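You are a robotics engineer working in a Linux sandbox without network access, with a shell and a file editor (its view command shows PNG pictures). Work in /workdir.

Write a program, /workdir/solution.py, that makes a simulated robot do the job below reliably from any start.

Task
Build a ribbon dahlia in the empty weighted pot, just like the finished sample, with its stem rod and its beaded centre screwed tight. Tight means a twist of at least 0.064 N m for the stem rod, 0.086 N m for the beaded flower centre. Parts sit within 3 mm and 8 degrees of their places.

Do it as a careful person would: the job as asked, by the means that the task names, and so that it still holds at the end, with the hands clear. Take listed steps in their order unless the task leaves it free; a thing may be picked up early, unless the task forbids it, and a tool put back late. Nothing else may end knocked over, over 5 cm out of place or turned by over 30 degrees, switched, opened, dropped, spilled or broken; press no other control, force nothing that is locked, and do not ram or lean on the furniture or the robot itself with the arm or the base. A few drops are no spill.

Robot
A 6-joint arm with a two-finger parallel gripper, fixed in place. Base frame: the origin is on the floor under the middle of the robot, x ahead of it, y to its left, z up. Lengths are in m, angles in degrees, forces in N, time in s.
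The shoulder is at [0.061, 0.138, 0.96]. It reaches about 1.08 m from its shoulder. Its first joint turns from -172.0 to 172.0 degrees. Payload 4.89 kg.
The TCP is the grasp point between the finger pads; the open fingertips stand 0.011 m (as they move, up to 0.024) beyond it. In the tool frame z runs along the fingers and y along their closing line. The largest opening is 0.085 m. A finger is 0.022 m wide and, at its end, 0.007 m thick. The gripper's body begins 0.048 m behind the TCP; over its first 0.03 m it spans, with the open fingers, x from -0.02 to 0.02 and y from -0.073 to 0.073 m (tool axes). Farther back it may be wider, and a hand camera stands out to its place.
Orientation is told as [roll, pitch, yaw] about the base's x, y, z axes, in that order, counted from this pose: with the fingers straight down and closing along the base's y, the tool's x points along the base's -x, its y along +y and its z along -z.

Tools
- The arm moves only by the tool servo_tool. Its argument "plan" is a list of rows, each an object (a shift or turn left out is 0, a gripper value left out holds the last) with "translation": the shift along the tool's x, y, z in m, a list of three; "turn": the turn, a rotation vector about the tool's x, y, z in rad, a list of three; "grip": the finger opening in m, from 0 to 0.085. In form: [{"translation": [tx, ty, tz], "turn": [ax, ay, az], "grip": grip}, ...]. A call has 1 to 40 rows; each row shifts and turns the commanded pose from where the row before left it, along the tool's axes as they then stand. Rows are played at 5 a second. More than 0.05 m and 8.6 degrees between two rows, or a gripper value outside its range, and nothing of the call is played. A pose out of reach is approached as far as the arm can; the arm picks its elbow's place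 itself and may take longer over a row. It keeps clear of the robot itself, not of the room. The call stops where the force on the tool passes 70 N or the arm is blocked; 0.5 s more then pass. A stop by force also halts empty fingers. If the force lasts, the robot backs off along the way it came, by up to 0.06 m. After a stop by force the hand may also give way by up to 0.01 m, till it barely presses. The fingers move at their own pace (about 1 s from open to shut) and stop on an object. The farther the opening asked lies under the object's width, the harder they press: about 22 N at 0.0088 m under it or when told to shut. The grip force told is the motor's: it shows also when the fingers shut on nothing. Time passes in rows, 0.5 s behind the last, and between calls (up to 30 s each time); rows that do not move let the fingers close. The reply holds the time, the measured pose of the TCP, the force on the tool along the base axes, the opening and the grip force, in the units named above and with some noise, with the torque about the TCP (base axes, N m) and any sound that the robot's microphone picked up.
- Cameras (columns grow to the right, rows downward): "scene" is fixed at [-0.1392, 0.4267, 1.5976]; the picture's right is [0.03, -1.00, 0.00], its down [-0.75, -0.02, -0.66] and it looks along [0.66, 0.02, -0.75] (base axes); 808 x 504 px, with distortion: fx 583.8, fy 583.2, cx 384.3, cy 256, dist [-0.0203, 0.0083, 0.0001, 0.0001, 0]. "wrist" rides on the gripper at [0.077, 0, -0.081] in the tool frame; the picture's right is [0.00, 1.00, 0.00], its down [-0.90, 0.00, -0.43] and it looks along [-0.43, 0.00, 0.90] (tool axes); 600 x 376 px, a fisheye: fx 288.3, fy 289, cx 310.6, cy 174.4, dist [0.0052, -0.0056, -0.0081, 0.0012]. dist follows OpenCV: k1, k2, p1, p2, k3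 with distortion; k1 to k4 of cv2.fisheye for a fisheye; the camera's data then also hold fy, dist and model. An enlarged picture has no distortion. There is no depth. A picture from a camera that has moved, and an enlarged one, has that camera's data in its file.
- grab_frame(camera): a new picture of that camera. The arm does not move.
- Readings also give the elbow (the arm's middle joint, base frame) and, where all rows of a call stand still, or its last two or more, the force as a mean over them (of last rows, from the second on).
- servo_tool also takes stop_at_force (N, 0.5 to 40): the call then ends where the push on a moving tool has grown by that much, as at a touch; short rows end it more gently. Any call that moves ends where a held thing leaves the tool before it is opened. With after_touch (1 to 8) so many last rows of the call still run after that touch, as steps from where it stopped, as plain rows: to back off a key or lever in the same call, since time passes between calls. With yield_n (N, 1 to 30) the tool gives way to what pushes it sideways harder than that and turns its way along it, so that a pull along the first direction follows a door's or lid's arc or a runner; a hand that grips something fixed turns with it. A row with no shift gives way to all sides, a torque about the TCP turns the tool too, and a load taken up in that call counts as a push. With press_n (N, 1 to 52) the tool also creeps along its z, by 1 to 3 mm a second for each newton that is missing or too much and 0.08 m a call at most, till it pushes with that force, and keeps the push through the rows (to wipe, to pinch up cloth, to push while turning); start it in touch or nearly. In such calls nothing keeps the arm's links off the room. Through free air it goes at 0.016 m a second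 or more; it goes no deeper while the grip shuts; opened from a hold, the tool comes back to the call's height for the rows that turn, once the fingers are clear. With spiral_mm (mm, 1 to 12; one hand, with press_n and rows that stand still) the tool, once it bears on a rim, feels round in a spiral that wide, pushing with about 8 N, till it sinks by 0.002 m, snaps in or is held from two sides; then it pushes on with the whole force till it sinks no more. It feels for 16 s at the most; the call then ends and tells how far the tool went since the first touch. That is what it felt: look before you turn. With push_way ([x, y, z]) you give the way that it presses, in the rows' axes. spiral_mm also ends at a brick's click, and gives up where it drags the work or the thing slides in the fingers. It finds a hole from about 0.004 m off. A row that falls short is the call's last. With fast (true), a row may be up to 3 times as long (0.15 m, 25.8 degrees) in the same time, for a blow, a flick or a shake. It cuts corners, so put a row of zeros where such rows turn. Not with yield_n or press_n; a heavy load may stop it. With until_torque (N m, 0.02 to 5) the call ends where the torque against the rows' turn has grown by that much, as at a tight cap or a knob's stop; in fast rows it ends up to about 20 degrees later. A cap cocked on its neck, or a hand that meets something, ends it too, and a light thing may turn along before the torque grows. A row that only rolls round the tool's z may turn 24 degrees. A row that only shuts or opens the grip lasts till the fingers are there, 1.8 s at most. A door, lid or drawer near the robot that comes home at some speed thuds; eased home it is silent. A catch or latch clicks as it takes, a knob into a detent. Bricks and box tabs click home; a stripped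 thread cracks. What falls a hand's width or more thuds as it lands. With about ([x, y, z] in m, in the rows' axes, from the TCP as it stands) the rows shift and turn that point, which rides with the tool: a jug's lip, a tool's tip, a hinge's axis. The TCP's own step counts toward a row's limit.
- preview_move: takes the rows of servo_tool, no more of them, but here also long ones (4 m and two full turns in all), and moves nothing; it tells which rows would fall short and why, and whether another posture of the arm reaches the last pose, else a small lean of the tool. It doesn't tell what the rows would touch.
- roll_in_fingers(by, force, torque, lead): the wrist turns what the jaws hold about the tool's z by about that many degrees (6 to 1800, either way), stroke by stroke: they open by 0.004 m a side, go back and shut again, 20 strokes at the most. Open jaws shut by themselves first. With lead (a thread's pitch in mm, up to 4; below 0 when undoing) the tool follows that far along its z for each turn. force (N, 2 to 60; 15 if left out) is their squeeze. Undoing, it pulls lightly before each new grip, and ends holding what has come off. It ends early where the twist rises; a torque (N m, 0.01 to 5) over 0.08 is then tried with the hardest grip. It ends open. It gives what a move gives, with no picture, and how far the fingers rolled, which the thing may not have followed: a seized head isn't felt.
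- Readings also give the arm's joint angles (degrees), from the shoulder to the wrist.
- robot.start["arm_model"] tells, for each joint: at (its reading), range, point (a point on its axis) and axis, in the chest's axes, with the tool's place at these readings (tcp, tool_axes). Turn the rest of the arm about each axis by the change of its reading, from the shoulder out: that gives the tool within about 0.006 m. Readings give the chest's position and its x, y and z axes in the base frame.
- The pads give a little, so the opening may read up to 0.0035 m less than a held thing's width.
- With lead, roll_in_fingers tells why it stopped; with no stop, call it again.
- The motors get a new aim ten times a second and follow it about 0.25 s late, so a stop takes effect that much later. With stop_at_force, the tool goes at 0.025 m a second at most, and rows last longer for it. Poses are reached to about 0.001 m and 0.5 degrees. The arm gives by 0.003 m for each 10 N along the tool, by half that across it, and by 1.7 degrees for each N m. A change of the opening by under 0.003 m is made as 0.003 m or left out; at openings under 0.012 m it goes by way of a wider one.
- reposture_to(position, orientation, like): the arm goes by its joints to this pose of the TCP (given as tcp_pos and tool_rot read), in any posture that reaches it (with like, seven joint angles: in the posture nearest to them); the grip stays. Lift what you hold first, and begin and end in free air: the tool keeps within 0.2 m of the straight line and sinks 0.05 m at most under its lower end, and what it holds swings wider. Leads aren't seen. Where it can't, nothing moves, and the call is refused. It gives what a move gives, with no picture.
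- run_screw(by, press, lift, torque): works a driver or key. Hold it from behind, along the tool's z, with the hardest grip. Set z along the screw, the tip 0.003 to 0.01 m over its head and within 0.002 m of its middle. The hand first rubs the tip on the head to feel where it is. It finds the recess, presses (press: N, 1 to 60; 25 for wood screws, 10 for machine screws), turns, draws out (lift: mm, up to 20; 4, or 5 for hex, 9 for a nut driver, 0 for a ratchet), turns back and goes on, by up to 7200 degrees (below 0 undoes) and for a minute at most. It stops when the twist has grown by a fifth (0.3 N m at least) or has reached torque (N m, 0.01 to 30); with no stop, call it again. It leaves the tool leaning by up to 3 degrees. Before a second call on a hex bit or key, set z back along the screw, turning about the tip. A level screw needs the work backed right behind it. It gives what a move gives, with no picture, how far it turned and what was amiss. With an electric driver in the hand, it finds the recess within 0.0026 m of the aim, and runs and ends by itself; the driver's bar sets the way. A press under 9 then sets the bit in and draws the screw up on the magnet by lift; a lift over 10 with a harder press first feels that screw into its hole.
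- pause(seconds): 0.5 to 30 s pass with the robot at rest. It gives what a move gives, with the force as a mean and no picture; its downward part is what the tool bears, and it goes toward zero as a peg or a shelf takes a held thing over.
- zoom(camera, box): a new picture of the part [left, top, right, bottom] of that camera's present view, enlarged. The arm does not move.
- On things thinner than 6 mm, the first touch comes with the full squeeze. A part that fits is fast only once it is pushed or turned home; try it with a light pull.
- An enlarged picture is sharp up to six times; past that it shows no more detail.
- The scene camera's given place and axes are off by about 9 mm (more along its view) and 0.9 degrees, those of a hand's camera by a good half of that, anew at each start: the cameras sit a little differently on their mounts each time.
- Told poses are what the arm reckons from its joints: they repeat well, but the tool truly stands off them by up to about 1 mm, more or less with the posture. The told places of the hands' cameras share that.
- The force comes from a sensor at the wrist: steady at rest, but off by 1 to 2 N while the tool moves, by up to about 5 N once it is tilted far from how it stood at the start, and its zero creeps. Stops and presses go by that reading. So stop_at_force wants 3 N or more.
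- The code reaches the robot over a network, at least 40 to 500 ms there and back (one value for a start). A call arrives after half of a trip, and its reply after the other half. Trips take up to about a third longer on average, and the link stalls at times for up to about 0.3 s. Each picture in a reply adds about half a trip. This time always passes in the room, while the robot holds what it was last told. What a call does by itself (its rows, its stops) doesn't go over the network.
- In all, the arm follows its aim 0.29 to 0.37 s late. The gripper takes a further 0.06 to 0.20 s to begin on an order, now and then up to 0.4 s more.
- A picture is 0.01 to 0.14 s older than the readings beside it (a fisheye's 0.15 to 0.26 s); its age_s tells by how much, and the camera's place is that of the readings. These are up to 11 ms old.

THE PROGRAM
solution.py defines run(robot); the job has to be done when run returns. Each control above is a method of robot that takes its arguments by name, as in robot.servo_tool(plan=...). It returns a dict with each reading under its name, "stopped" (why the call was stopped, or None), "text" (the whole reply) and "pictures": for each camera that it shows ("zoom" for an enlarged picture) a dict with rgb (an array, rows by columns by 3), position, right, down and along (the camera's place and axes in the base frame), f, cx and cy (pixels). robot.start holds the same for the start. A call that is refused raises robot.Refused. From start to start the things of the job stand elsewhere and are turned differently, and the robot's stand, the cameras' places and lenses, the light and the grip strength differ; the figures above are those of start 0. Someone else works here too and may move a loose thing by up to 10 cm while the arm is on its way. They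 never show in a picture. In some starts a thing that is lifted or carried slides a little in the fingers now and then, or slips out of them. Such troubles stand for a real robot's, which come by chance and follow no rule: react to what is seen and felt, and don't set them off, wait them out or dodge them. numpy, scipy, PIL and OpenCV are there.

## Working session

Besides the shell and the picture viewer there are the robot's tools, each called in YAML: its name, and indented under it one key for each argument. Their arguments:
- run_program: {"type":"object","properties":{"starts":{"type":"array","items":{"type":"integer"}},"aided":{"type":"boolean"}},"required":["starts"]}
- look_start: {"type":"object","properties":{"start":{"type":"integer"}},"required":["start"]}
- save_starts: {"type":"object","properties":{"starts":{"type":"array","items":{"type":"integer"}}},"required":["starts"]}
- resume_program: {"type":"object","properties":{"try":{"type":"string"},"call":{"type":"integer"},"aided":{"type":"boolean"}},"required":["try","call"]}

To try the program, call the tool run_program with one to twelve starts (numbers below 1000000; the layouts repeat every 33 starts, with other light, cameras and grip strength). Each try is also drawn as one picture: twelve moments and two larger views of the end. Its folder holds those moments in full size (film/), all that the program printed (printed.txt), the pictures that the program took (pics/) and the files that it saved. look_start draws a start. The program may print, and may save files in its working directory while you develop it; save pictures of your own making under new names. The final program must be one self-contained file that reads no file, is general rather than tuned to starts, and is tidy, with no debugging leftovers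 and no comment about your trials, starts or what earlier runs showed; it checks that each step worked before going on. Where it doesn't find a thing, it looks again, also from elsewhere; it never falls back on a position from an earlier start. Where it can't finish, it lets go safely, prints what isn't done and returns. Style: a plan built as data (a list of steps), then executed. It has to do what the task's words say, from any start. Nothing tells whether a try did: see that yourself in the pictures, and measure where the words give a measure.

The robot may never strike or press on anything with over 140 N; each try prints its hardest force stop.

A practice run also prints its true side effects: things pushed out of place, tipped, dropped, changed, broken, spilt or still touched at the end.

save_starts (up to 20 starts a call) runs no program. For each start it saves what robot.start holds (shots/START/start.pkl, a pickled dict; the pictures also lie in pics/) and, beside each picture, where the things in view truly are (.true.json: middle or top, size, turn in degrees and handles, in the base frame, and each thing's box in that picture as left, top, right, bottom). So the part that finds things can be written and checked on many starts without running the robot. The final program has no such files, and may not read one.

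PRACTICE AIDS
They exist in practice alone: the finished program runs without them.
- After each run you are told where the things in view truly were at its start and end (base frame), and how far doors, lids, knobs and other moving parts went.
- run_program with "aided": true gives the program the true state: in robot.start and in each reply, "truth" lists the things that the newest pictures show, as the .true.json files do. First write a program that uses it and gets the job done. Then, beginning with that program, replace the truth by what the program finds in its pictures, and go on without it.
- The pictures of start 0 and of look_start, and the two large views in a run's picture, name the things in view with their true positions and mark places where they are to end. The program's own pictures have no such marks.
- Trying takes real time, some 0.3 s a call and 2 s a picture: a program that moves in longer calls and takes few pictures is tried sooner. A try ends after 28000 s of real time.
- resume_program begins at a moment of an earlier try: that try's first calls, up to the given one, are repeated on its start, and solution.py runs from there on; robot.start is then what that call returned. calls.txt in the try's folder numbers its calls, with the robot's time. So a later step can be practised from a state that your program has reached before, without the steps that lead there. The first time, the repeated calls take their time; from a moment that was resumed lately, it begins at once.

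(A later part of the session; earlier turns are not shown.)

```bash
cd /workdir && cat src/h_bench.py src/i_hand.py dev/res.py
```

```text
# --------------------------------------------------------------------------- finding things

SURVEYS = ((0.63, (-30, -10, 10, 30)), (0.56, (-44, -22, 0, 22, 44)), (0.45, (-90, -60, -30, 0, 30, 60, 90)))
SURVEY_BOX = (170, 0, 450, 280)
# Views of the pot's insert: turn, outward lean, sideways lean, and the insert's place in the tool frame.
MOUNT_VIEWS = ((0, 0, 0, (0, 0, 0.14)), (-55, 0, 0, (0, 0.04, 0.13)), (-110, 0, 0, (0, 0, 0.06)),
               (0, 5, 22, (0, 0, 0.09)), (0, 0, 0, (0, 0, 0.05)), (55, 0, 0, (0, -0.04, 0.13)),
               (110, 0, 0, (0, 0, 0.06)), (0, 5, -22, (0, 0, 0.09)), (0, 28, 0, (0, 0, 0.09)))
# Either end of a fallen sleeve may be its top; the arm takes it best with its top at these bearings.
SLEEVE_TOPS = (*range(-30, 31, 10), *range(100, 141, 10), *range(-140, -89, 10))
MAY_MOVE, WORK_AREA = 0.12, 0.62
GOOD_SUPPORT = 0.6


@dataclass(frozen=True)
class Sighting:
    """A part on the bench, how well its outline fits, and the colours round it."""
    placed: Placed
    support: float
    colours: ColourMap
    fallen: bool = False


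def distinct(spots):
    """The places of scored spots, the best first, without those that repeat a better one."""
    places = []
    for _, place in sorted(spots, key=lambda spot: spot[0]):
        if all(norm(level(place - other)) > 0.025 for other in places):
            places.append(place)
    return places


class Bench:
    """Finds the pot, the sample and the parts with the hand camera."""

    def __init__(self, robot, arm, camera, space):
        self.arm, self.camera, self.space = arm, camera, space
        self.height, self.pot, self.cast = BENCH_GUESS, None, None
        self.views, self.leads = [], {}
        self.bearing = self.bearing_of_petals([View(picture) for picture in robot.start["pictures"].values()])

    def bearing_of_petals(self, views):
        """Where, seen from the robot, some pictures show purple and pink on the bench."""
        bearings, radii = np.meshgrid(np.arange(-150, 151, 0.5), np.arange(0.3, 1.1, 0.005))
        grid = level(SHOULDER) + radii[..., None] * np.stack(
            [np.cos(np.radians(bearings)), np.sin(np.radians(bearings)), 0 * bearings], axis=-1)
        grid[..., 2] = self.part_level
        maps = [ColourMap(view) for view in views]
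        found = [bearings[sum((colours.shows(colour, grid)[0] for colours in maps), 0 * bearings) > 0.9]
                 for colour in ("purple", "pink")]
        middles = [np.median(some) for some in found if len(some) > 10]
        return float(np.mean(middles)) if middles else heading(self.arm.pose.p)

    @property
    def part_level(self):
        return self.height + BOARD + 0.011

    def survey(self, attempt):
        """Takes pictures of the whole bench; later attempts look from other and more places."""
        radius, offsets = SURVEYS[min(attempt, len(SURVEYS) - 1)]
        if bearing_of(self.arm.pose.p) > self.bearing:
            offsets = offsets[::-1]
        self.views = []
        for offset in offsets:
            bearing = self.bearing + offset
            place = level(SHOULDER) + radius * toward(bearing) + (self.height + 0.47) * UP
            with suppress(Trouble):
                self.space.travel(Pose(place, facing(bearing, 10)))
            self.views += [self.camera.wide(), self.camera.zoom(SURVEY_BOX)]
        self.cast = np.median([unit(grey_of(view.rgb)) for view in self.views[1::2]], axis=0)

    def surveyed(self):
        """Colour maps of the survey, each with the middle of the bench that it shows."""
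        for view in self.views:
            view = View(view.picture, view.tool, self.camera.mount)
            yield ColourMap(view), level(view.eye) + 0.25 * unit(level(view.axes[:, 2]))

    def spot_pots(self):
        """Notes the sample as an obstacle; returns the places where the other pot may stand."""
        top, surveyed = self.height + POT_HEIGHT, list(self.surveyed())
        ours, others = [], []
        for place in distinct([spot for colours, middle in surveyed
                               for spot in colours.spots("clay", POT_SHARES, middle + top * UP, 0.42)]):
            if self.pot is None:
                green = max(colours.bands("green", Placed(place, UP))[:7].mean() for colours, _ in surveyed)
                (ours if green < 0.02 else others).append(place)
            else:
                (ours if norm(place - self.pot) < MAY_MOVE else others).append(place)
        for place in others[:1]:
            self.space.put("sample", place, (FLOWER_RADIUS + 0.01, 0.0, top + FLOWER_HEIGHT))
        return ours

    def spot_parts(self, kind, colours, middle, span):
        """Scored places in one picture where a part of this kind may lie."""
        rivals = [other for other in KINDS if other.colour == kind.colour]
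        spots = []
        for misfit, place in colours.spots(kind.colour, kind.shares, level(middle) + self.part_level * UP, span):
            if (norm(level(place - SHOULDER)) < 1.08 and (self.pot is None or norm(place - self.pot) < WORK_AREA)
                    and not self.space.hides(colours.view.eye, place)):
                fits = {other: colours.misfit(other.colour, other.shares, Placed(place, UP)) for other in rivals}
                board = colours.bands("board", Placed(place, UP))[BANDS[:-1] > 0.7 * kind.radius][:3].mean()
                spots.append((misfit + fits[kind] - min(fits.values()) + max(0.0, 0.2 - 1.5 * board), place))
        return spots

    def leads_for(self, kind):
        """Where the survey shows parts of a kind, the likeliest first."""
        if kind not in self.leads:
            self.leads[kind] = distinct([spot for colours, middle in self.surveyed()
                                         for spot in self.spot_parts(kind, colours, middle, 0.42)])[:5]
        return self.leads[kind]

    def lost(self, kind, point):
        """Notes that a part fell at a point, so that it is looked for under that point first."""
        self.leads_for(kind).insert(0, level(point) + self.part_level * UP)

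    def look_at(self, target, distance, turned=0.0):
        self.space.travel(self.space.best(viewpoints(target, distance, turned), FULL_OPENING), FULL_OPENING)

    def measure_mount(self, place):
        """Finds the pot's insert near a place, and from many sides the camera's true mount."""
        self.look_at(place, 0.14)
        spots = ColourMap(self.camera.wide()).spots("clay", POT_SHARES, place, MAY_MOVE + POT_RADIUS)
        if not spots:
            raise Trouble("the pot is not where it was seen")
        start = insert = distinct(spots)[0]
        outward, sightings, misses = heading(start), [], 0
        for turned, lean, sideways, local in MOUNT_VIEWS:
            poses = [placing(np.array(local), insert, turn(toward(outward), sideways)
                             @ turn(toward(outward + 90), -lean - more) @ facing(outward + turned))
                     for more in (0, 5, 10, 15, 20)]
            poses = [pose for pose in poses if self.space.fits(pose, FULL_OPENING, room=0.02)]
            if not poses:
                continue
            self.space.travel(poses[0])
            view, guess = self.camera.close_up(insert, 0.035), Placed(insert, UP)
            placed, support = locate([view], INSERT, [guess], 0.022, near_to(guess, 0.02, 0.5))
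            if support > GOOD_SUPPORT + 0.05:
                sightings.append((view, view.pixels(placed.top)))
                self.camera.mount, insert, scatter = measured_mount(sightings, start)
            else:
                misses += 1
            if misses > 2:
                break
        if len(sightings) < 6 or scatter > 0.0003:
            self.camera.mount = np.zeros(6)
            raise Trouble("the views of the pot's insert do not agree")
        self.pot, self.height = insert, insert[2] - POT_HEIGHT
        self.space.floor = self.height + LOW_THINGS
        self.space.put("flower", insert, (POT_RADIUS, 0.0, insert[2]))

    def two_views(self, target, distance, points, margin, sides):
        views = []
        for turned in sides:
            self.look_at(target, distance, turned)
            views.append(self.camera.close_up(points, margin))
        return views

    def inspect(self, kind, place, colours, sides):
        """A sighting of a part of this kind that stands or leans at a spot, or None."""
        top = place + (kind.height - 0.011) * UP
        if kind is ROD:
            views = self.two_views(top, 0.06, [top, place], 0.022, sides)
            guesses = [Placed(top, UP)]
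        else:
            views = self.two_views(place, 0.085, place, 0.03, sides)
            guesses = [Placed(top, axis) for axis in axes_round(UP, 66, 11)
                       if kind.shape.sides or all(angle_between(axis, view.eye - top) < 68 for view in views)]
        placed, support = locate(views, kind.shape, guesses, 0.02)
        if support < GOOD_SUPPORT or not 0.008 < placed.top[2] - self.height < kind.height + 0.045:
            return None
        if kind is not ROD:
            plane = Placed(placed.below(0.003), placed.axis)
            fits = {other: colours.misfit(other.colour, other.shares, plane)
                    for other in KINDS if other.colour == kind.colour}
            if fits[kind] > min(0.55, min(fits.values()) + 0.05):
                return None
        upright = placed.tilt < (1.5 if kind is ROD else 4.0)
        return Sighting(Placed(placed.top, UP) if upright else placed, support, colours)

    def inspect_fallen(self, kind, place, colours, sides):
        """A sighting of a part of this kind that lies on its side at a spot, or None."""
        views = self.two_views(place, 0.085, place, 0.04, sides)
        ways = SLEEVE_TOPS if kind is SLEEVE else range(0, 360, 10)
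        guesses = [Placed(place, toward(heading(place) + way)) for way in ways]
        placed, support = locate(views, kind.on_side.shape, guesses, 0.02)
        if support < GOOD_SUPPORT - 0.1 or abs(placed.tilt - 90) > 20 or not 0.003 < placed.top[2] - self.height < 0.05:
            return None
        return Sighting(Placed(placed.below(-kind.on_side.middle), placed.axis), support, colours, fallen=True)

    def search_near(self, kind, lead, sides, rejected, may_lie):
        """A sighting of a part of this kind at a place or as far from it as it may have moved, or None."""
        for _ in range(2):
            self.look_at(lead + (0.173 if kind is ROD else 0.0) * UP, 0.06 if kind is ROD else 0.085, sides[0])
            colours = ColourMap(self.camera.wide(), self.cast)
            places = distinct([(misfit + norm(place - lead), place)
                               for misfit, place in self.spot_parts(kind, colours, lead, MAY_MOVE + kind.radius)
                               if all(norm(place - other) > 0.015 for other in rejected)])
            if not places:
                break
            sightings = [self.inspect(kind, places[0], colours, sides),
                         may_lie and self.inspect_fallen(kind, places[0], colours, sides)]
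            if any(sightings):
                self.leads[kind][0] = places[0]
                return max(filter(None, sightings), key=lambda sighting: sighting.support)
            rejected.append(places[0])
        return None

    def find(self, kind, attempt):
        """Looks for a part where it was last seen, then round there, then over the whole bench."""
        sides = ((-35, 35), (-55, 10), (-10, 55))[attempt % 3]
        for surveys in range(len(SURVEYS) + 1):
            if surveys:
                self.arm.grip(FULL_OPENING)
                self.survey(surveys - 1)
                self.leads = {}
            leads, rejected = self.leads_for(kind), []
            while leads:
                with suppress(Trouble):
                    sighting = self.search_near(kind, leads[0], sides, rejected, kind.on_side and attempt > 0)
                    if sighting:
                        if kind is ROD:
                            self.space.put("rod", sighting.placed.top, (ROD_RADIUS, 0.0, sighting.placed.top[2]))
                        return sighting
                leads.pop(0)
        raise Trouble(f"no {kind.name} is to be seen")

# --------------------------------------------------------------------------- handling

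class Hand:
    """Takes parts up, knows how they sit in the fingers, and puts them down again."""

    def __init__(self, arm, camera, space, bench):
        self.arm, self.camera, self.space, self.bench = arm, camera, space, bench
        self.kind = self.held = self.origin = self.gripped = None

    def holds(self, kind, held):
        self.kind, self.held = kind, held
        self.space.load = kind.bulk(held) if kind else np.zeros((0, 3))

    def clutter(self, kind, sighting, pose):
        """How much of the room for the open fingers is taken by other things, from 0 to 1."""
        x, y = np.meshgrid(np.linspace(-0.012, 0.012, 9), kind.opening / 2 + np.linspace(0, 0.01, 5))
        x, y = np.vstack([x, x]), np.vstack([y, -y])
        tips = pose.to_world(np.stack([x, y, 0 * x + fingertip(kind.opening)], axis=-1))
        board_top = self.bench.height + BOARD
        taken = sighting.colours.shows("any", tips)[0]
        on_board = sighting.colours.shows("board", level(tips) + board_top * UP)[0]
        return float(np.mean(taken + 3 * on_board * (tips[..., 2] < board_top + 0.001)))

    def grasps(self, kind, sighting, attempt):
        """Poses that take a part, the easiest first, each with how far short of it the fingers may end."""
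        placed = sighting.placed
        if sighting.fallen:
            return [(kind.on_side.grasp(placed, slant), 0.003) for slant in (45, 35, 25, 15)]
        outward, choices = heading(placed.top), []
        for turned, lean in product(range(-150, 151, 10), range(-45, 46, 5)):
            pose = kind.grasp(placed, outward + turned, lean)
            slant, closing = angle_between(pose.R[:, 2], -UP), abs(pose.R[2, 1])
            lowest = pose.p[2] + (fingertip(kind.widths[0]) * pose.R[2, 2] - FINGER_HALF_WIDTH * abs(pose.R[2, 0])
                                  - kind.opening / 2 * closing)
            if kind.overlap(lean) > 0.0035 and lowest > self.bench.height + 0.0015:
                cost = (abs(lean) / 25 + (slant / 45) ** 4 + 3 * closing + abs(turned - 50 * (attempt % 2)) / 200
                        + (0 if kind is ROD else 3 * self.clutter(kind, sighting, pose)))
                choices.append((cost, pose, max(0.0015, kind.overlap(lean) - 0.004)))
        return [choice[1:] for choice in sorted(choices, key=lambda choice: choice[0])]

    def choose_grasp(self, kind, sighting, usable, attempt):
        """The easiest grasp that the hand has room for, and that lets the part be put in its place."""
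        for pose, slack in self.grasps(kind, sighting, attempt):
            if (all(self.space.fits(near, kind.opening, but=("rod",))
                    for near in (pose, pose.shifted(0.02 * UP), pose.backed(0.05)))
                    and usable(sighting.placed.seen_from(pose), pose)):
                return pose, slack
        raise Trouble(f"the fingers cannot get at the {kind.name}")

    def seen_again(self, shape, guesses, reach, belief):
        """Finds a shape whose place is nearly known in one more close picture."""
        offsets, _ = outline(shape, guesses[0], self.arm.pose.to_world(CAMERA))
        view = self.camera.close_up(guesses[0].top + offsets, 0.005 + reach)
        return locate([view], shape, guesses, reach, belief)

    def take(self, kind, sighting, usable, attempt):
        """Grips a part on the bench."""
        arm, placed = self.arm, sighting.placed
        pose, slack = self.choose_grasp(kind, sighting, usable, attempt)
        shape, mark = (kind.on_side.shape, kind.on_side.middle) if sighting.fallen else (kind.shape, 0.0)
        above, shown = pose.backed(0.05), Placed(placed.below(mark), placed.axis)
        self.space.travel(above, kind.opening)
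        arm.settle(above, shown.seen_from(pose).top)
        seen, support = self.seen_again(shape, [shown], 0.004, near_to(shown, 0.0005, 1))
        if support < GOOD_SUPPORT - 0.15 or norm(seen.top - shown.top) > 0.003:
            raise Trouble(f"the {kind.name} is no longer where it was")
        if arm.probe(pose) > slack:
            arm.move(above)
            raise Trouble(f"the fingers met something before they were round the {kind.name}")
        arm.grip(0.0)
        if not kind.widths[0] <= arm.width <= kind.widths[1]:
            width = arm.width
            arm.grip(kind.opening)
            arm.move(above)
            raise Trouble(f"the fingers closed to {1000 * width:.0f} mm, which is not the {kind.name}")
        held = placed.seen_from(arm.pose)
        self.origin, self.gripped = placed, arm.pose
        self.space.things.pop("rod", None)
        self.holds(kind, Placed(held.top * [1, 0, 1], unit(held.axis * [1, 0, 1])))

    def lift(self):
        """Raises the held part over the low things."""
        arm = self.arm
        rise = max(0.02, self.space.floor + 0.005 - arm.aim.to_world(self.space.load)[:, 2].min())
        clear, high = arm.aim.shifted(0.02 * UP), self.space.raised(arm.aim, arm.aim.p[2] + rise)
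        arm.follow(line(arm.aim, clear, step=0.007) + line(clear, high, step=0.015))

    def is_empty(self):
        return self.arm.width < self.kind.widths[0] - 0.002

    def check_hold(self):
        """Measures how the part sits in the fingers; returns how far its lower end has moved."""
        kind, pose, before = self.kind, self.arm.pose, self.held
        if self.is_empty():
            raise Trouble(f"the {kind.name} is no longer in the fingers")
        shape, mark = kind.in_fingers
        play = 4.0 if kind.is_wide else 1.0

        def in_hand(placed):
            return Placed(placed.below(-mark), placed.axis).seen_from(pose)

        def belief(placed):
            local = in_hand(placed)
            return np.concatenate([(local.top - before.top) / [0.0005 * play, 0.0003 * play, 0.002],
                                   (local.axis - before.axis) / np.radians([2, 0.5 * play, 2])])

        placed = before.carried_to(pose)
        guesses = [Placed(placed.below(mark), turn(pose.R[:, 1], angle) @ placed.axis)
                   for angle in ((0,) if kind is ROD else (0, -10, 10, -20, 20))]
        seen, support = self.seen_again(shape, guesses, 0.025 if kind is ROD else 0.008, belief)
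        if support < GOOD_SUPPORT - 0.15:
            return 0.0
        held = in_hand(seen)
        if kind is not ROD and not kind.is_wide and angle_between(held.axis, before.axis) < 3.5:
            held = Placed(held.top, before.axis)
        self.holds(kind, held)
        return float(norm(held.below(kind.height) - before.below(kind.height)))

    def pose_for(self, bottom, yaw, kind=None, held=None):
        """The pose that holds a part upright, with its lower end at a place."""
        kind, held = kind or self.kind, held or self.held
        return placing(held.below(kind.height), bottom, uprighting(held.axis, yaw))

    def let_go(self):
        self.arm.grip(self.kind.opening)
        self.holds(None, None)

    def put_back(self):
        """Sets the held part down as it lay, and leaves it."""
        arm, R = self.arm, self.gripped.R
        pose = placing(self.held.top, self.origin.top, rotation(swing(R @ self.held.axis, self.origin.axis)) @ R)
        self.space.travel(self.space.raised(pose, pose.p[2] + 0.06))
        arm.move(pose.shifted(0.02 * UP), step=0.015)
        arm.probe(pose.shifted(-0.005 * UP))
        self.let_go()
        arm.move(arm.aim.backed(0.05))


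def _builder(robot,pot,mount,sample,stack=(),wound=0.0):
    b=Builder.__new__(Builder); st=robot.start
    robot.start=dict(st,pictures={}); Builder.__init__(b,robot); robot.start=st
    b.camera.mount=np.array([*np.array(mount[0])*1e-3,*np.radians(mount[1])]); b.camera.wide()
    b.bench.pot=np.array(pot)*1e-3; b.bench.height=b.bench.pot[2]-POT_HEIGHT; b.space.floor=b.bench.height+LOW_THINGS
    b.bench.bearing=bearing_of(b.bench.pot-SHOULDER)+5
    b.space.put('sample',sample,(FLOWER_RADIUS+0.01,0.0,b.bench.pot[2]+FLOWER_HEIGHT))
    b.stack=list(stack); b.wound=wound; b.note_flower(); _T['b']=b
    return b

def _topple(b,kind,turned,tilt=55,shift=(0,0,0),rise=0.012):
    """test helper: lets the part fall over with its top toward outward+turned"""
    b.attempt=0; hand=b.hand
    s=b.bench.find(kind,0); hand.take(kind,s,lambda h,p:h.axis[0]<-0.3,0); hand.lift()
    foot=hand.origin.below(kind.height)+shift; foot[2]=b.bench.height+BOARD
    way=heading(foot)+turned; axis=turn(toward(way+90),tilt)@UP; poses=[]
    for spin in sorted(range(-180,180,15),key=abs):
        R=rotation(swing(UP,axis))@uprighting(hand.held.axis,way+spin)
        poses.append(placing(hand.held.below(kind.height),foot+rise*UP,R))
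    pose=next(p for p in poses if b.space.fits(p,kind.opening) and reachable(p.shifted(0.05*UP)))
    b.space.travel(pose.shifted(0.05*UP)); b.arm.move(pose,step=0.01)
    hand.let_go(); b.arm.feel(3); b.arm.move(b.arm.aim.backed(0.05)); b.bench.lost(kind,foot)
    b.camera.wide(); print('   toppled',[(t['centre'],t.get('tilt')) for t in _T['truth'] if t['name'].split()[-1]==kind.name.split()[-1]])

def _go_on(b,names,first=1):
    for step in names:
        for b.attempt in range(first,ATTEMPTS):
            try:
                step.action(b,*step.details); break
            except Trouble as t:
                print(step.name,t)
                with suppress(Trouble): b.recover(t)
        else: b.give_up(); print('GAVE UP'); return False
        first=0
    return True

_topple1=_topple
def _topple(b,*a,**k):
    for _ in range(3):
        try: return _topple1(b,*a,**k)
        except Trouble as t: print('helper',t); b.recover(t)
```

```bash
cd /workdir && cat src/j_job.py
```

```text
# --------------------------------------------------------------------------- the job

HOVER = 0.015       # a part's lower end waits this far over what it goes on
MAX_SLIDE = 0.072   # how far a part may slide down the rod by itself
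SNUG = 0.05         # N m; a twist above this means that a thread has reached its seat
BODY_STEPS = ((PALM, 0.0255), (0.08, 0.06))  # how far behind the TCP the hand widens, and the rod's room there
HOPS = [np.zeros(3)] + [radius * toward(bearing) for radius, bearings in
                        ((0.0024, range(0, 360, 60)), (0.0042, range(30, 360, 60))) for bearing in bearings]


def leaves_of(colours, collar):
    """The way that a collar's leaves point: where their outline holds the most green."""
    along, side = (grid.reshape(-1, 1, 1) for grid in np.meshgrid(np.linspace(-0.95, 0.95, 24), np.linspace(-1, 1, 7)))
    out, aside = 0.008 * np.sign(along) + 0.044 * along, 0.011 * side * np.abs(np.sin(np.pi * along)) ** 0.7
    first, second = across(collar.axis)
    angle = np.radians(np.arange(180))[:, None]
    ways = np.cos(angle) * first + np.sin(angle) * second
    green, _ = colours.shows(COLLAR.colour, collar.below(0.006) + out * ways + aside * np.cross(collar.axis, ways))
    return ways[np.argmax(ndimage.gaussian_filter1d(green.sum(axis=0), 3, mode="wrap"))]


class Builder:
    """The steps of the job. Each checks its result and raises Trouble where that is wrong."""

    def __init__(self, robot):
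        self.arm = Arm(robot)
        self.camera = HandCamera(robot, self.arm)
        self.space = Space(self.arm, BENCH_GUESS + LOW_THINGS)
        self.bench = Bench(robot, self.arm, self.camera, self.space)
        self.hand = Hand(self.arm, self.camera, self.space, self.bench)
        self.attempt = 0
        self.stack = []          # the kinds that are on the pot, from the rod upward
        self.released = False    # whether a part was let go on the rod and is still to be checked
        self.leaves = None       # the bearing that the next collar's leaves are to have
        self.held_leaves = None  # the way that a held collar's leaves point, in the tool's axes
        self.wound = 0.0         # how far the newest screwed part has been turned

    # ----- where things are on the pot

    @property
    def tip(self):
        return self.bench.pot + ROD_STANDS * UP

    @property
    def seat(self):
        """The top of the highest part on the rod."""
        return self.tip + (sum(kind.height for kind in self.stack[1:]) - FOOT_DEPTH) * UP

    def screwed(self, kind):
        """Where the rod or the centre stands, as far as it has been screwed down."""
        rest = max(0.0, THREAD - PITCH * self.wound / 360)
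        return Placed(self.tip + (rest + (0.0 if kind is not CENTRE else CENTRE.height - 0.009)) * UP, UP)

    def note_flower(self, middle=None):
        """Takes the pot to stand under a point, and keeps the arm clear of what is on it."""
        if middle is not None:
            self.bench.pot = level(middle) + self.bench.pot[2] * UP
        cylinders, bottom = [(POT_RADIUS, 0.0, self.bench.pot[2])], self.tip[2] - FOOT_DEPTH
        for kind in self.stack:
            if kind is ROD:
                cylinders.append((ROD_RADIUS, 0.0, self.tip[2] + THREAD))
            else:
                cylinders.append((kind.radius, bottom, bottom + max(kind.height + THREAD, 0.024)))
                bottom += kind.height
        self.space.put("flower", self.bench.pot, *cylinders)

    def see_on_pot(self, kind, top):
        """Looks from two sides at a part on the pot; returns how far over its place it sits."""
        target = self.tip + max(0.0, top[2] - self.tip[2]) * UP
        points, guess = [top, top - kind.height * UP], Placed(top, UP)
        for sides in ((-35, 35), (-75, 75)):
            views = self.bench.two_views(target, 0.05, points, 0.018, sides)
            placed, support = locate(views, kind.on_pot, [guess], 0.01, near_to(guess, 0.01, 0.3))
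            if support > GOOD_SUPPORT - (0.2 if kind in (ROD, CENTRE) else 0.0):
                self.note_flower(placed.top)
                return placed.top[2] - top[2]
        raise PotMoved(f"the {kind.name} is not to be seen in its place")

    def see_leaves(self):
        """The bearing of the leaves of a collar that is the highest part on the rod."""
        return bearing_of(leaves_of(ColourMap(self.camera.wide(), self.bench.cast), Placed(self.seat, UP)))

    # ----- bringing a part to the pot

    def mouth(self, kind):
        """Where a part's lower end meets what it goes on."""
        return self.bench.pot if kind is ROD else self.tip

    def way_down(self, kind, held):
        """How far under its mouth a part's lower end is lowered in the fingers."""
        if kind in (ROD, CENTRE):
            return 0.007
        camera_over = (CAMERA - held.below(kind.height)) @ held.axis
        depth = self.tip[2] - max(self.seat[2] + 0.009, self.space.floor + 0.015 - camera_over)
        for behind, half_width in BODY_STEPS:
            room = (held.top[2] + behind) / -held.axis[2]
            if held.below(-room)[0] > -half_width:
                depth = min(depth, kind.height + room - 0.007)
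        return max(kind.height, depth)

    def yaws(self, kind, held, leaves=None, spare=0.0):
        """The yaws at which the hand can lower a part into its place, the best first."""
        mouth, outward = self.mouth(kind), heading(self.bench.pot)
        if leaves is not None:
            wanted = self.leaves - bearing_of(uprighting(held.axis, 0.0) @ leaves)
            yaws = sorted((outward + wrap(wanted + half - outward) for half in (0, 180)),
                          key=lambda yaw: abs(yaw - outward))
        elif kind in (ROD, CENTRE):
            yaws = outward + np.arange(140, -141, -10)
        else:
            yaws = outward + np.array(sorted(range(-150, 151, 15), key=abs))
        for yaw in yaws:
            ends = [self.hand.pose_for(mouth + rise * UP, yaw, kind, held)
                    for rise in (HOVER + 0.004, -self.way_down(kind, held))]
            if all(self.space.fits(pose, kind.opening, ("flower",), 0.012, spare) for pose in ends):
                yield yaw

    def fetch(self, kind):
        """Finds a part and takes it up, unless the fingers hold it already."""
        if self.hand.kind is kind:
            return
        sighting = self.bench.find(kind, self.attempt)
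        leaves = None
        if kind is COLLAR:
            leaves = leaves_of(sighting.colours, sighting.placed)
            if COLLAR not in self.stack:
                self.leaves = bearing_of(leaves)

        def usable(held, pose):
            if kind in (ROD, CENTRE):
                return len(list(islice(self.yaws(kind, held, spare=0.006), 9))) == 9
            slide = self.tip[2] - self.seat[2] - self.way_down(kind, held)
            return ((slide < MAX_SLIDE or self.attempt > 1)
                    and any(True for _ in self.yaws(kind, held, None if leaves is None else leaves @ pose.R, 0.006)))

        self.hand.take(kind, sighting, usable, self.attempt)
        self.held_leaves = None if leaves is None else leaves @ self.hand.gripped.R
        self.hand.lift()

    def sight_mouth(self, yaw):
        """Holds the part beside the pot, and measures where the pot stands now."""
        kind, hand = self.hand.kind, self.hand
        mouth = self.mouth(kind)
        if kind is ROD:
            shape, points = INSERT, [mouth]
        else:
            base = FOOT_RADIUS if self.stack[-1] is ROD else self.stack[-1].shape.rims[0][0]
            shape, points = stem(mouth[2] - self.seat[2], base), [mouth, self.seat]

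        def belief(placed):
            return np.concatenate([(placed.top - mouth) / [0.005, 0.005, 0.00002],
                                   (placed.axis - UP) / np.radians(0.05)])

        near_side = np.sign(toward(yaw + 90) @ (self.arm.pose.p - mouth)) or 1.0
        for first in (near_side, -near_side):
            poses = []
            for side, lean in product((first, -first), (0, 5, 10, 15, 20)):
                bottom = mouth + side * (1.3 * kind.radius + 0.035) * toward(yaw + 90) + 0.025 * UP
                R = turn(toward(heading(mouth) + 90), -lean) @ uprighting(hand.held.axis, yaw)
                poses.append(placing(hand.held.below(kind.height), bottom, R))
            self.space.travel(self.space.best(poses, self.arm.width, room=0.01))
            placed, support = locate([self.camera.close_up(points, 0.018)], shape, [Placed(mouth, UP)], 0.01, belief)
            if support > GOOD_SUPPORT - 0.18:
                return self.note_flower(placed.top)
        raise PotMoved("the pot is not where it was")

    def line_up(self):
        """Holds the part's lower end just over its mouth, going by how it sits in the fingers."""
        hand, arm, kind = self.hand, self.arm, self.hand.kind
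        yaw = next(self.yaws(kind, hand.held, self.held_leaves), None)
        if yaw is None:
            hand.put_back()
            raise Trouble(f"the arm cannot hold the {kind.name} over the pot in this grip")
        self.sight_mouth(yaw)
        over = self.mouth(kind) + HOVER * UP
        self.space.travel(hand.pose_for(over, yaw))
        for _ in range(3):
            moved = hand.check_hold()
            arm.settle(hand.pose_for(over, yaw), hand.held.below(kind.height))
            if moved < 0.003:
                break

    def depth(self):
        """How far under its mouth the held part's lower end is."""
        kind = self.hand.kind
        return self.mouth(kind)[2] - self.arm.pose.to_world(self.hand.held.below(kind.height))[2]

    def at_depth(self, depth):
        return self.arm.aim.shifted((self.arm.pose.p[2] - self.arm.aim.p[2] + self.depth() - depth) * UP)

    def press(self, free, force, most):
        """Presses the gripped part down with about this force; returns how far the hand went for it."""
        arm, sunk = self.arm, 0.0
        while sunk < most:
            missing = force - arm.load_since(free, self.bench.pot)[0]
            if missing < 1.0:
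                break
            step = float(np.clip(0.0003 * missing, 0.001, 0.003))
            arm.move(arm.aim.shifted(-step * UP))
            sunk += step
        return sunk

    def side_push(self, free):
        return level(self.arm.pose.R @ (self.arm.wrench - free)[0])

    def ease(self, free):
        """Gives way to the rod, a millimetre at a time, until it no longer pushes the held part aside."""
        arm, before = self.arm, np.zeros(3)
        for _ in range(5):
            arm.feel()
            aside = self.side_push(free)
            if norm(aside) < 0.7 or aside @ before < 0:
                break
            arm.move(arm.aim.shifted(0.001 * unit(aside)))
            before = aside

    def feel_for_rod(self, free):
        """Presses the held part on the rod's tip, a little aside each time; tells whether it went on."""
        arm, hand = self.arm, self.hand
        over, hops = self.at_depth(-0.003), list(HOPS)
        for _ in range(7):
            hop = hops.pop(0)
            if hop.any():
                arm.move(self.at_depth(-0.003))
                arm.settle(over.shifted(hop), hand.held.below(hand.kind.height))
            if arm.follow(line(arm.aim, self.at_depth(0.009), step=0.005), touch=4.0):
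                for _ in range(2):
                    self.press(free, 8.0, 0.009 - self.depth())
                    arm.feel()
            if self.depth() > 0.006:
                return True
            aside = self.side_push(free)
            hint = 0.001 * aside / max(norm(aside), 1.0)
            hops.sort(key=lambda other: norm(other - hint))
        return False

    def withdraw(self):
        """Rises straight up until the fingers and what they hold are over the flower."""
        arm = self.arm
        lowest = arm.aim.to_world(np.vstack([self.space.load, [0, 0, 0.03]]))[:, 2].min()
        top = self.screwed(CENTRE).top[2] if CENTRE in self.stack else self.mouth(self.hand.kind)[2]
        if lowest < top + 0.01:
            arm.move(arm.aim.shifted((top + 0.012 - lowest) * UP), step=0.02)

    # ----- turning

    def turn_held(self, free, angle):
        """Turns the gripped part clockwise about the pot's axis; returns the twist against that."""
        self.arm.follow(arc(self.arm.aim, self.bench.pot, -angle))
        self.wound += angle
        return self.arm.load_since(free, self.bench.pot)[1]

    def swing_to(self, yaw):
        """Turns the open hand round the pot's axis."""
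        self.arm.follow(arc(self.arm.aim, self.bench.pot, yaw - lean_and_yaw(self.arm.aim)[1]))

    def holds_fast(self, free):
        """Eases the push on the gripped part, and tries it with a light pull."""
        arm = self.arm
        for _ in range(8):
            arm.move(arm.aim.shifted(0.001 * UP))
            if arm.load_since(free, self.bench.pot)[0] < -3.0:
                arm.feel()
                if arm.load_since(free, self.bench.pot)[0] < -2.0:
                    arm.move(arm.aim.shifted(-0.001 * UP))
                    return True
        return False

    def sweep(self, kind, leans, widest):
        """The lean, first yaw and angle of the longest turning stroke round a part on the pot."""
        placed, outward, strokes = self.screwed(kind), heading(self.bench.pot), []
        for lean in leans:
            free = [self.space.fits(kind.grasp(placed, outward + turned, lean), kind.opening, but=("flower",),
                                    room=0.015) for turned in range(-widest, widest + 1, 10)]
            for run, in ndimage.find_objects(ndimage.label(free)[0]):
                strokes.append((lean, outward - widest + 10 * (run.stop - 1), 10 * (run.stop - run.start - 1)))
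        lean, yaw, angle = max(strokes, key=lambda stroke: stroke[2] - 2 * stroke[0], default=(0, 0, 0))
        if angle < 20:
            raise Trouble(f"the arm cannot turn the {kind.name}")
        return lean, yaw, angle

    def screw(self, kind, leans, widest, push, stroke, most):
        """Grips a part on the pot for one stroke after another; tells whether a stroke called it done."""
        arm = self.arm
        lean, yaw, angle = self.sweep(kind, leans, widest)
        middle = kind.grasp(self.screwed(kind), yaw - angle / 2, lean)
        self.space.travel(middle.backed(0.055), kind.opening)
        if arm.probe(middle) > 0.003:
            raise Trouble(f"the fingers met something before they were round the {kind.name}")
        done = False
        for _ in range(int(np.ceil(most / angle))):
            self.swing_to(yaw)
            arm.settle(kind.grasp(self.screwed(kind), yaw, lean))
            free = arm.feel()
            arm.grip(0.0)
            if not kind.widths[0] <= arm.width <= kind.widths[1]:
                arm.grip(kind.opening)
                raise Trouble(f"the fingers did not close on the {kind.name}")
            sunk = self.press(free, push, 0.008)
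            done = stroke(free, angle)
            arm.follow([arm.aim.shifted(sunk * UP), kind.opening])
            if done:
                break
        self.swing_to(yaw - angle / 2)
        arm.move(arm.aim.backed(0.055), step=0.02)
        return done

    def nudge_leaf(self, bearing):
        """Narrows the fingers round a leaf of the highest collar, which turns it to their bearing."""
        arm, depth = self.arm, 0.07
        poses = [placing([0, 0, fingertip(LEAF_WIDTH)], self.seat - LEAF_OUT * toward(yaw) - 0.011 * UP,
                         facing(yaw, lean)) for lean in (15, 20, 25) for yaw in (bearing, bearing + 180)]
        above = self.space.best([pose.backed(depth) for pose in poses
                                 if self.space.fits(pose, LEAF_ROOM, ("flower",), 0.012)], LEAF_ROOM)
        self.space.travel(above, LEAF_ROOM)
        if arm.probe(above.backed(-depth)) < 0.001:
            arm.follow([LEAF_WIDTH, LEAF_ROOM])
        arm.move(above, step=0.02)

    # ----- the steps

    def find_pot(self):
        bench = self.bench
        bench.pot, bench.leads = None, {}
        bench.survey(self.attempt)
        places = bench.spot_pots()
        if not places:
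            raise Trouble("no empty pot is to be seen")
        for place in bench.leads_for(ROD)[:1]:
            self.space.put("rod", place, (0.03, 0.0, bench.height + BOARD + ROD_STANDS))
        bench.measure_mount(places[0])
        bench.spot_pots()
        bench.leads = {}
        for kind in KINDS:
            bench.leads_for(kind)

    def start_thread(self, kind):
        """Sets the rod or the centre on its thread, and turns it until a light pull shows it fast."""
        arm, hand = self.arm, self.hand
        self.fetch(kind)
        for _ in range(3):
            self.line_up()
            first, angle = lean_and_yaw(arm.aim)[1], 10 * (len(list(self.yaws(kind, hand.held))) - 1)
            free, self.wound = arm.feel(), 0.0
            if arm.probe(self.at_depth(self.way_down(kind, hand.held))):
                with suppress(Trouble):
                    self.press(free, 6.0, 0.006)
                    self.turn_held(free, angle)
                if self.holds_fast(free):
                    hand.let_go()
                    self.stack.append(kind)
                    self.note_flower()
                    self.swing_to(first - angle / 2)
                    arm.move(arm.aim.backed(0.055), step=0.02)
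                    return
            self.withdraw()
        raise Trouble(f"the thread of the {kind.name} does not take")

    def screw_down(self, kind, short):
        """Turns the rod or the centre to within some angle of its seat."""
        def stroke(free, angle):
            self.turn_held(free, min(angle, FULL_TURNS - short - self.wound))
            return self.wound > FULL_TURNS - short - 1

        self.see_on_pot(kind, self.screwed(kind).top)
        self.screw(kind, (0, 5, 10, 15, 20), 140, 5.0, stroke, FULL_TURNS - short - self.wound)
        high = self.see_on_pot(kind, self.screwed(kind).top)
        if high > 0.0025:
            self.wound = min(self.wound, FULL_TURNS) - 360 * (high - 0.001) / PITCH
            raise Trouble(f"the {kind.name} still stands {1000 * high:.1f} mm high")

    def tighten(self, kind, torque):
        """Turns the rod or the centre by small steps until it resists with a torque, or steadily with nearly that."""
        def stroke(free, angle):
            twists = [0.0] * 8
            while angle > 0:
                piece = min(angle, 3.0 if twists[-1] > SNUG else 8.0)
                twists.append(self.turn_held(free, piece))
                angle -= piece
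                if min(twists[-2:]) >= torque or np.mean(twists[-8:]) >= 0.85 * torque:
                    return True
            return False

        if self.attempt:
            self.see_on_pot(kind, self.screwed(kind).top)
        grip, leans, widest = (ROD_BY_FOOT, (35,), 60) if kind is ROD else (kind, (0, 5, 10, 15, 20), 140)
        if not self.screw(grip, leans, widest, 11.0, stroke, 500):
            raise Trouble(f"the {kind.name} does not come tight")

    def thread_on(self, kind):
        """Lowers a part down the rod as far as the hand can, and lets it go."""
        self.fetch(kind)
        self.line_up()
        free = self.arm.feel()
        if not self.feel_for_rod(free):
            raise Trouble(f"the {kind.name} does not go on the rod")
        wanted = self.way_down(kind, self.hand.held)
        for _ in range(3):
            self.ease(free)
            if self.arm.probe(self.at_depth(wanted), touch=7.0) < 0.003:
                break
        if self.depth() < min(wanted - 0.007, kind.height):
            raise Trouble(f"the {kind.name} sticks on the rod")
        self.ease(free)
        self.hand.let_go()
        self.released = True
        self.withdraw()

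    def slide_on(self, kind):
        """Threads a part on the rod, and looks that it has slid to its seat."""
        if not self.released:
            self.thread_on(kind)
        try:
            high = self.see_on_pot(kind, self.seat + kind.height * UP)
        except PotMoved:
            under = self.stack[-1]
            high = self.see_on_pot(under, self.tip if under is ROD else self.seat) - kind.height
        self.released = high > 0.003
        if high > 0.003:
            raise Trouble(f"the {kind.name} sits {1000 * high:.1f} mm over its place")
        if high < -0.003:
            self.bench.lost(kind, self.bench.pot)
            raise Trouble(f"the {kind.name} is not on the rod")
        self.stack.append(kind)
        self.note_flower()
        if kind is COLLAR and self.stack.count(COLLAR) == 1:
            self.leaves = self.see_leaves() + 90

    def cross_leaves(self):
        """Turns the upper collar until its leaves cross the lower ones."""
        if self.attempt:
            self.see_on_pot(COLLAR, self.seat)
        for _ in range(5):
            off = wrap(self.see_leaves() - self.leaves, 180)
            if abs(off) <= 4:
                return
            self.nudge_leaf(self.leaves + off - np.clip(off, -20, 20))
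        raise Trouble("the upper leaves do not come to cross the lower ones")

    def finish(self):
        high = self.see_on_pot(CENTRE, self.screwed(CENTRE).top)
        self.space.travel(self.space.raised(self.arm.aim, self.tip[2] + 0.12, 0.2))
        if abs(high) > 0.003:
            raise Trouble(f"the {CENTRE.name} sits {1000 * high:.1f} mm off its place")

    def recover(self, trouble):
        """Gets ready for another attempt."""
        arm, hand, bench = self.arm, self.hand, self.bench
        arm.feel(1)
        if not hand.kind and arm.opening == 0.0:
            arm.follow([min(FULL_OPENING, arm.width + 0.01), *line(arm.aim, arm.aim.backed(0.055), step=0.02)])
        at_pot = bench.pot is not None and norm(level(arm.pose.p - bench.pot)) < 0.04
        if hand.kind and hand.is_empty():
            if at_pot and hand.kind not in (ROD, CENTRE):
                self.released = True
            else:
                bench.lost(hand.kind, arm.pose.to_world(hand.held.top))
            hand.let_go()
        if at_pot:
            self.withdraw()
        if isinstance(trouble, PotMoved):
            arm.move(self.space.raised(arm.aim, self.tip[2] + 0.1))
            bench.survey(self.attempt)
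            for place in bench.spot_pots()[:1]:
                if norm(place - bench.pot) > 0.008:
                    self.note_flower(place)

    def give_up(self):
        """Puts back what the fingers hold, and takes the hand clear."""
        if self.hand.kind:
            with suppress(Trouble):
                self.hand.put_back()
        with suppress(Trouble):
            self.space.travel(self.space.raised(self.arm.aim, self.bench.height + 0.35, 0.1))
```

```bash
cd /workdir && ls runs | tr '\n' ' '; echo; for f in runs/0[23]*/printed.txt; do grep -H -E "^[a-z].*: " $f | grep -v -E "^[^:]*:( |step|take|hold)" | cut -c1-170; done | head -80
```

```text
002_start1 004_start0 005_start0 006_start0 007_start0 008_start0 009_start2 010_start2 011_start2 012_start2 013_start2 014_start17 015_start17 016_start0 016_start18 016_start22 016_start27 016_start31 016_start32 016_start5 016_start8 017_start17 017_start2 018_start17 018_start2 019_start2 020_start2 021_start100 021_start104 021_start107 021_start117 022_start107 023_start104 024_start199 024_start203 024_start205 024_start207 024_start213 024_start217 024_start220 024_start223 024_start226 024_start228 030_start203 030_start207 030_start232 030_start238 030_start250 030_start258 030_start260 031_start429 031_start432 031_start433 031_start435 031_start439 031_start440 031_start441 031_start442 031_start443 031_start454 032_start431 032_start445 032_start446 032_start449 032_start450 032_start452 032_start453 032_start455 032_start460 032_start461 033_start432 034_start432 035_start432 036_start441 037_start441 038_start441 039_start441 
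runs/021_start100/printed.txt:c470 !! [470 t797] stopped in row 1: the held thing left the tool; the commanded pose is now the measured one [] [0.7114, 0.5849, 1.0183] [-
runs/021_start100/printed.txt:c470 slide the large petal ring on the rod: the arm stopped (stopped in row 1: the held thing left the tool; the commanded pose is now the m
runs/021_start100/printed.txt:c473 slide the large petal ring on the rod: the arm cannot get there
runs/021_start100/printed.txt:c474 slide the large petal ring on the rod: the arm cannot get there
runs/021_start100/printed.txt:c475 slide the large petal ring on the rod: the arm cannot get there
runs/021_start100/printed.txt:c476 slide the large petal ring on the rod: the arm cannot get there
runs/021_start100/printed.txt:c477 Not done: slide the large petal ring on the rod; slide the medium petal ring on the rod; slide the small petal ring on the rod; slide t
runs/021_start104/printed.txt:c508 slide the medium petal ring on the rod: the medium petal ring is no longer where it was
runs/021_start104/printed.txt:c524 slide the medium petal ring on the rod: the arm cannot hold the medium petal ring over the pot in this grip
runs/021_start104/printed.txt:c525 slide the medium petal ring on the rod: the arm cannot hold the medium petal ring over the pot in this grip
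runs/021_start104/printed.txt:c526 slide the medium petal ring on the rod: the arm cannot hold the medium petal ring over the pot in this grip
runs/021_start104/printed.txt:c527 slide the medium petal ring on the rod: the arm cannot hold the medium petal ring over the pot in this grip
runs/021_start104/printed.txt:c528 Not done: slide the medium petal ring on the rod; slide the small petal ring on the rod; slide the smallest petal ring on the rod; set 
runs/021_start107/printed.txt:c493 slide the smallest petal ring on the rod: the smallest petal ring sticks on the rod
runs/021_start107/printed.txt:c513 slide the smallest petal ring on the rod: the smallest petal ring sticks on the rod
runs/021_start107/printed.txt:c519 slide the smallest petal ring on the rod: the pot is not where it was
runs/024_start199/printed.txt:c359 slide the leaf collar on the rod: the leaf collar sticks on the rod
runs/024_start199/printed.txt:c662 set the beaded centre on the rod: the arm cannot hold the beaded centre over the pot in this grip
runs/024_start203/printed.txt:c308 !! [308 t556]  ['heard: thud'] [0.6631, 0.6601, 0.9405] [-0.1, 0.0, 0.2] 0.022
runs/024_start203/printed.txt:c504 slide the calyx on the rod: the calyx is no longer where it was
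runs/024_start203/printed.txt:c672 slide the medium petal ring on the rod: the fingers cannot get at the medium petal ring
runs/024_start203/printed.txt:c679 slide the medium petal ring on the rod: the fingers cannot get at the medium petal ring
runs/024_start203/printed.txt:c686 slide the medium petal ring on the rod: the fingers cannot get at the medium petal ring
runs/024_start203/printed.txt:c693 slide the medium petal ring on the rod: the fingers cannot get at the medium petal ring
runs/024_start203/printed.txt:c700 slide the medium petal ring on the rod: the fingers cannot get at the medium petal ring
runs/024_start203/printed.txt:c701 Not done: slide the medium petal ring on the rod; slide the small petal ring on the rod; slide the smallest petal ring on the rod; set 
runs/024_start207/printed.txt:c15 find the empty pot: the pot is not where it was seen
runs/024_start207/printed.txt:c33 find the empty pot: the pot is not where it was seen
runs/024_start207/printed.txt:c57 find the empty pot: the pot is not where it was seen
runs/024_start207/printed.txt:c81 find the empty pot: the pot is not where it was seen
runs/024_start207/printed.txt:c105 find the empty pot: the pot is not where it was seen
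runs/024_start207/printed.txt:c106 Not done: find the empty pot; stand the stem rod in the pot; screw the stem rod down; tighten the stem rod; slide the stem sleeve on th
runs/024_start213/printed.txt:c254 slide the stem sleeve on the rod: the stem sleeve sticks on the rod
runs/024_start213/printed.txt:c273 slide the stem sleeve on the rod: the stem sleeve sticks on the rod
runs/024_start217/printed.txt:c348 slide the calyx on the rod: the fingers cannot get at the calyx
runs/024_start217/printed.txt:c431 !! [431 t815] stopped in row 1: the force on the tool passed its limit at 70 N (the readings are from after the stop); the c [] [0.1762
runs/024_start217/printed.txt:c431 slide the largest petal ring on the rod: the arm did not get there (stopped in row 1: the force on the tool passed its limit at 70 N (t
runs/024_start220/printed.txt:c278 slide the stem sleeve on the rod: the stem sleeve is no longer where it was
runs/024_start223/printed.txt:c522 slide the medium petal ring on the rod: the fingers cannot get at the medium petal ring
runs/024_start223/printed.txt:c529 slide the medium petal ring on the rod: the fingers cannot get at the medium petal ring
runs/024_start223/printed.txt:c536 slide the medium petal ring on the rod: the fingers cannot get at the medium petal ring
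runs/024_start223/printed.txt:c543 slide the medium petal ring on the rod: the fingers cannot get at the medium petal ring
runs/024_start223/printed.txt:c550 slide the medium petal ring on the rod: the fingers cannot get at the medium petal ring
runs/024_start223/printed.txt:c551 Not done: slide the medium petal ring on the rod; slide the small petal ring on the rod; slide the smallest petal ring on the rod; set 
runs/030_start203/printed.txt:c412 slide the leaf collar on the rod: the fingers closed to 0 mm, which is not the leaf collar
runs/030_start207/printed.txt:c763 slide the smallest petal ring on the rod: no smallest petal ring is to be seen
runs/030_start238/printed.txt:c427 slide the leaf collar on the rod: the arm cannot hold the leaf collar over the pot in this grip
runs/030_start250/printed.txt:c314 !! [314 t702] stopped in row 5: the held thing left the tool; the commanded pose is now the measured one [] [0.6142, 0.4032, 0.8595] [0
runs/030_start250/printed.txt:c314 slide the stem sleeve on the rod: the arm did not get there (stopped in row 5: the held thing left the tool; the commanded pose is now 
runs/030_start258/printed.txt:c458 slide the large petal ring on the rod: the fingers closed to 0 mm, which is not the large petal ring
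runs/031_start435/printed.txt:c46 !! [46 t95] stopped in row 6: the held thing left the tool; the commanded pose is now the measured one [] [0.8964, 0.3515, 1.0039] [0.2,
runs/031_start435/printed.txt:c46 stand the stem rod in the pot: the arm did not get there (stopped in row 6: the held thing left the tool; the commanded pose is now the 
runs/031_start440/printed.txt:c465 !! [465 t716] stopped in row 5: the held thing left the tool; the commanded pose is now the measured one [] [0.5113, 0.6502, 1.0267] [-
runs/031_start440/printed.txt:c465 slide the large petal ring on the rod: the arm did not get there (stopped in row 5: the held thing left the tool; the commanded pose is
runs/031_start441/printed.txt:c215 !! [215 t416] stopped in row 4: the held thing left the tool; the commanded pose is now the measured one [] [0.6434, 0.488, 0.9666] [-0
runs/031_start441/printed.txt:c215 slide the stem sleeve on the rod: the arm did not get there (stopped in row 4: the held thing left the tool; the commanded pose is now 
runs/031_start442/printed.txt:c304 slide the leaf collar on the rod: the fingers closed to 0 mm, which is not the leaf collar
runs/031_start454/printed.txt:c551 slide the large petal ring on the rod: the large petal ring is no longer where it was
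runs/032_start431/printed.txt:slide the leaf collar on the rod: the fingers closed to 0 mm, which is not the leaf collar
runs/032_start450/printed.txt:find the empty pot: the views of the pot's insert do not agree
runs/032_start452/printed.txt:set the beaded centre on the rod: the arm did not get there (stopped in row 5: the held thing left the tool; the commanded pose is now the m
runs/032_start461/printed.txt:slide the large petal ring on the rod: the fingers closed to 0 mm, which is not the large petal ring
runs/037_start441/printed.txt:c31 !! [31 t433] stopped in row 6: the held thing left the tool; the commanded pose is now the measured one [] [0.6471, 0.4524, 0.8629] [-1.
runs/039_start441/printed.txt:c703 !! [703 t1411] stopped in row 5: the held thing left the tool; the commanded pose is now the measured one [] [0.7031, 0.4131, 0.8566] [
runs/039_start441/printed.txt:c703 slide the stem sleeve on the rod the arm did not get there (stopped in row 5: the held thing left the tool; the commanded pose is now t
```

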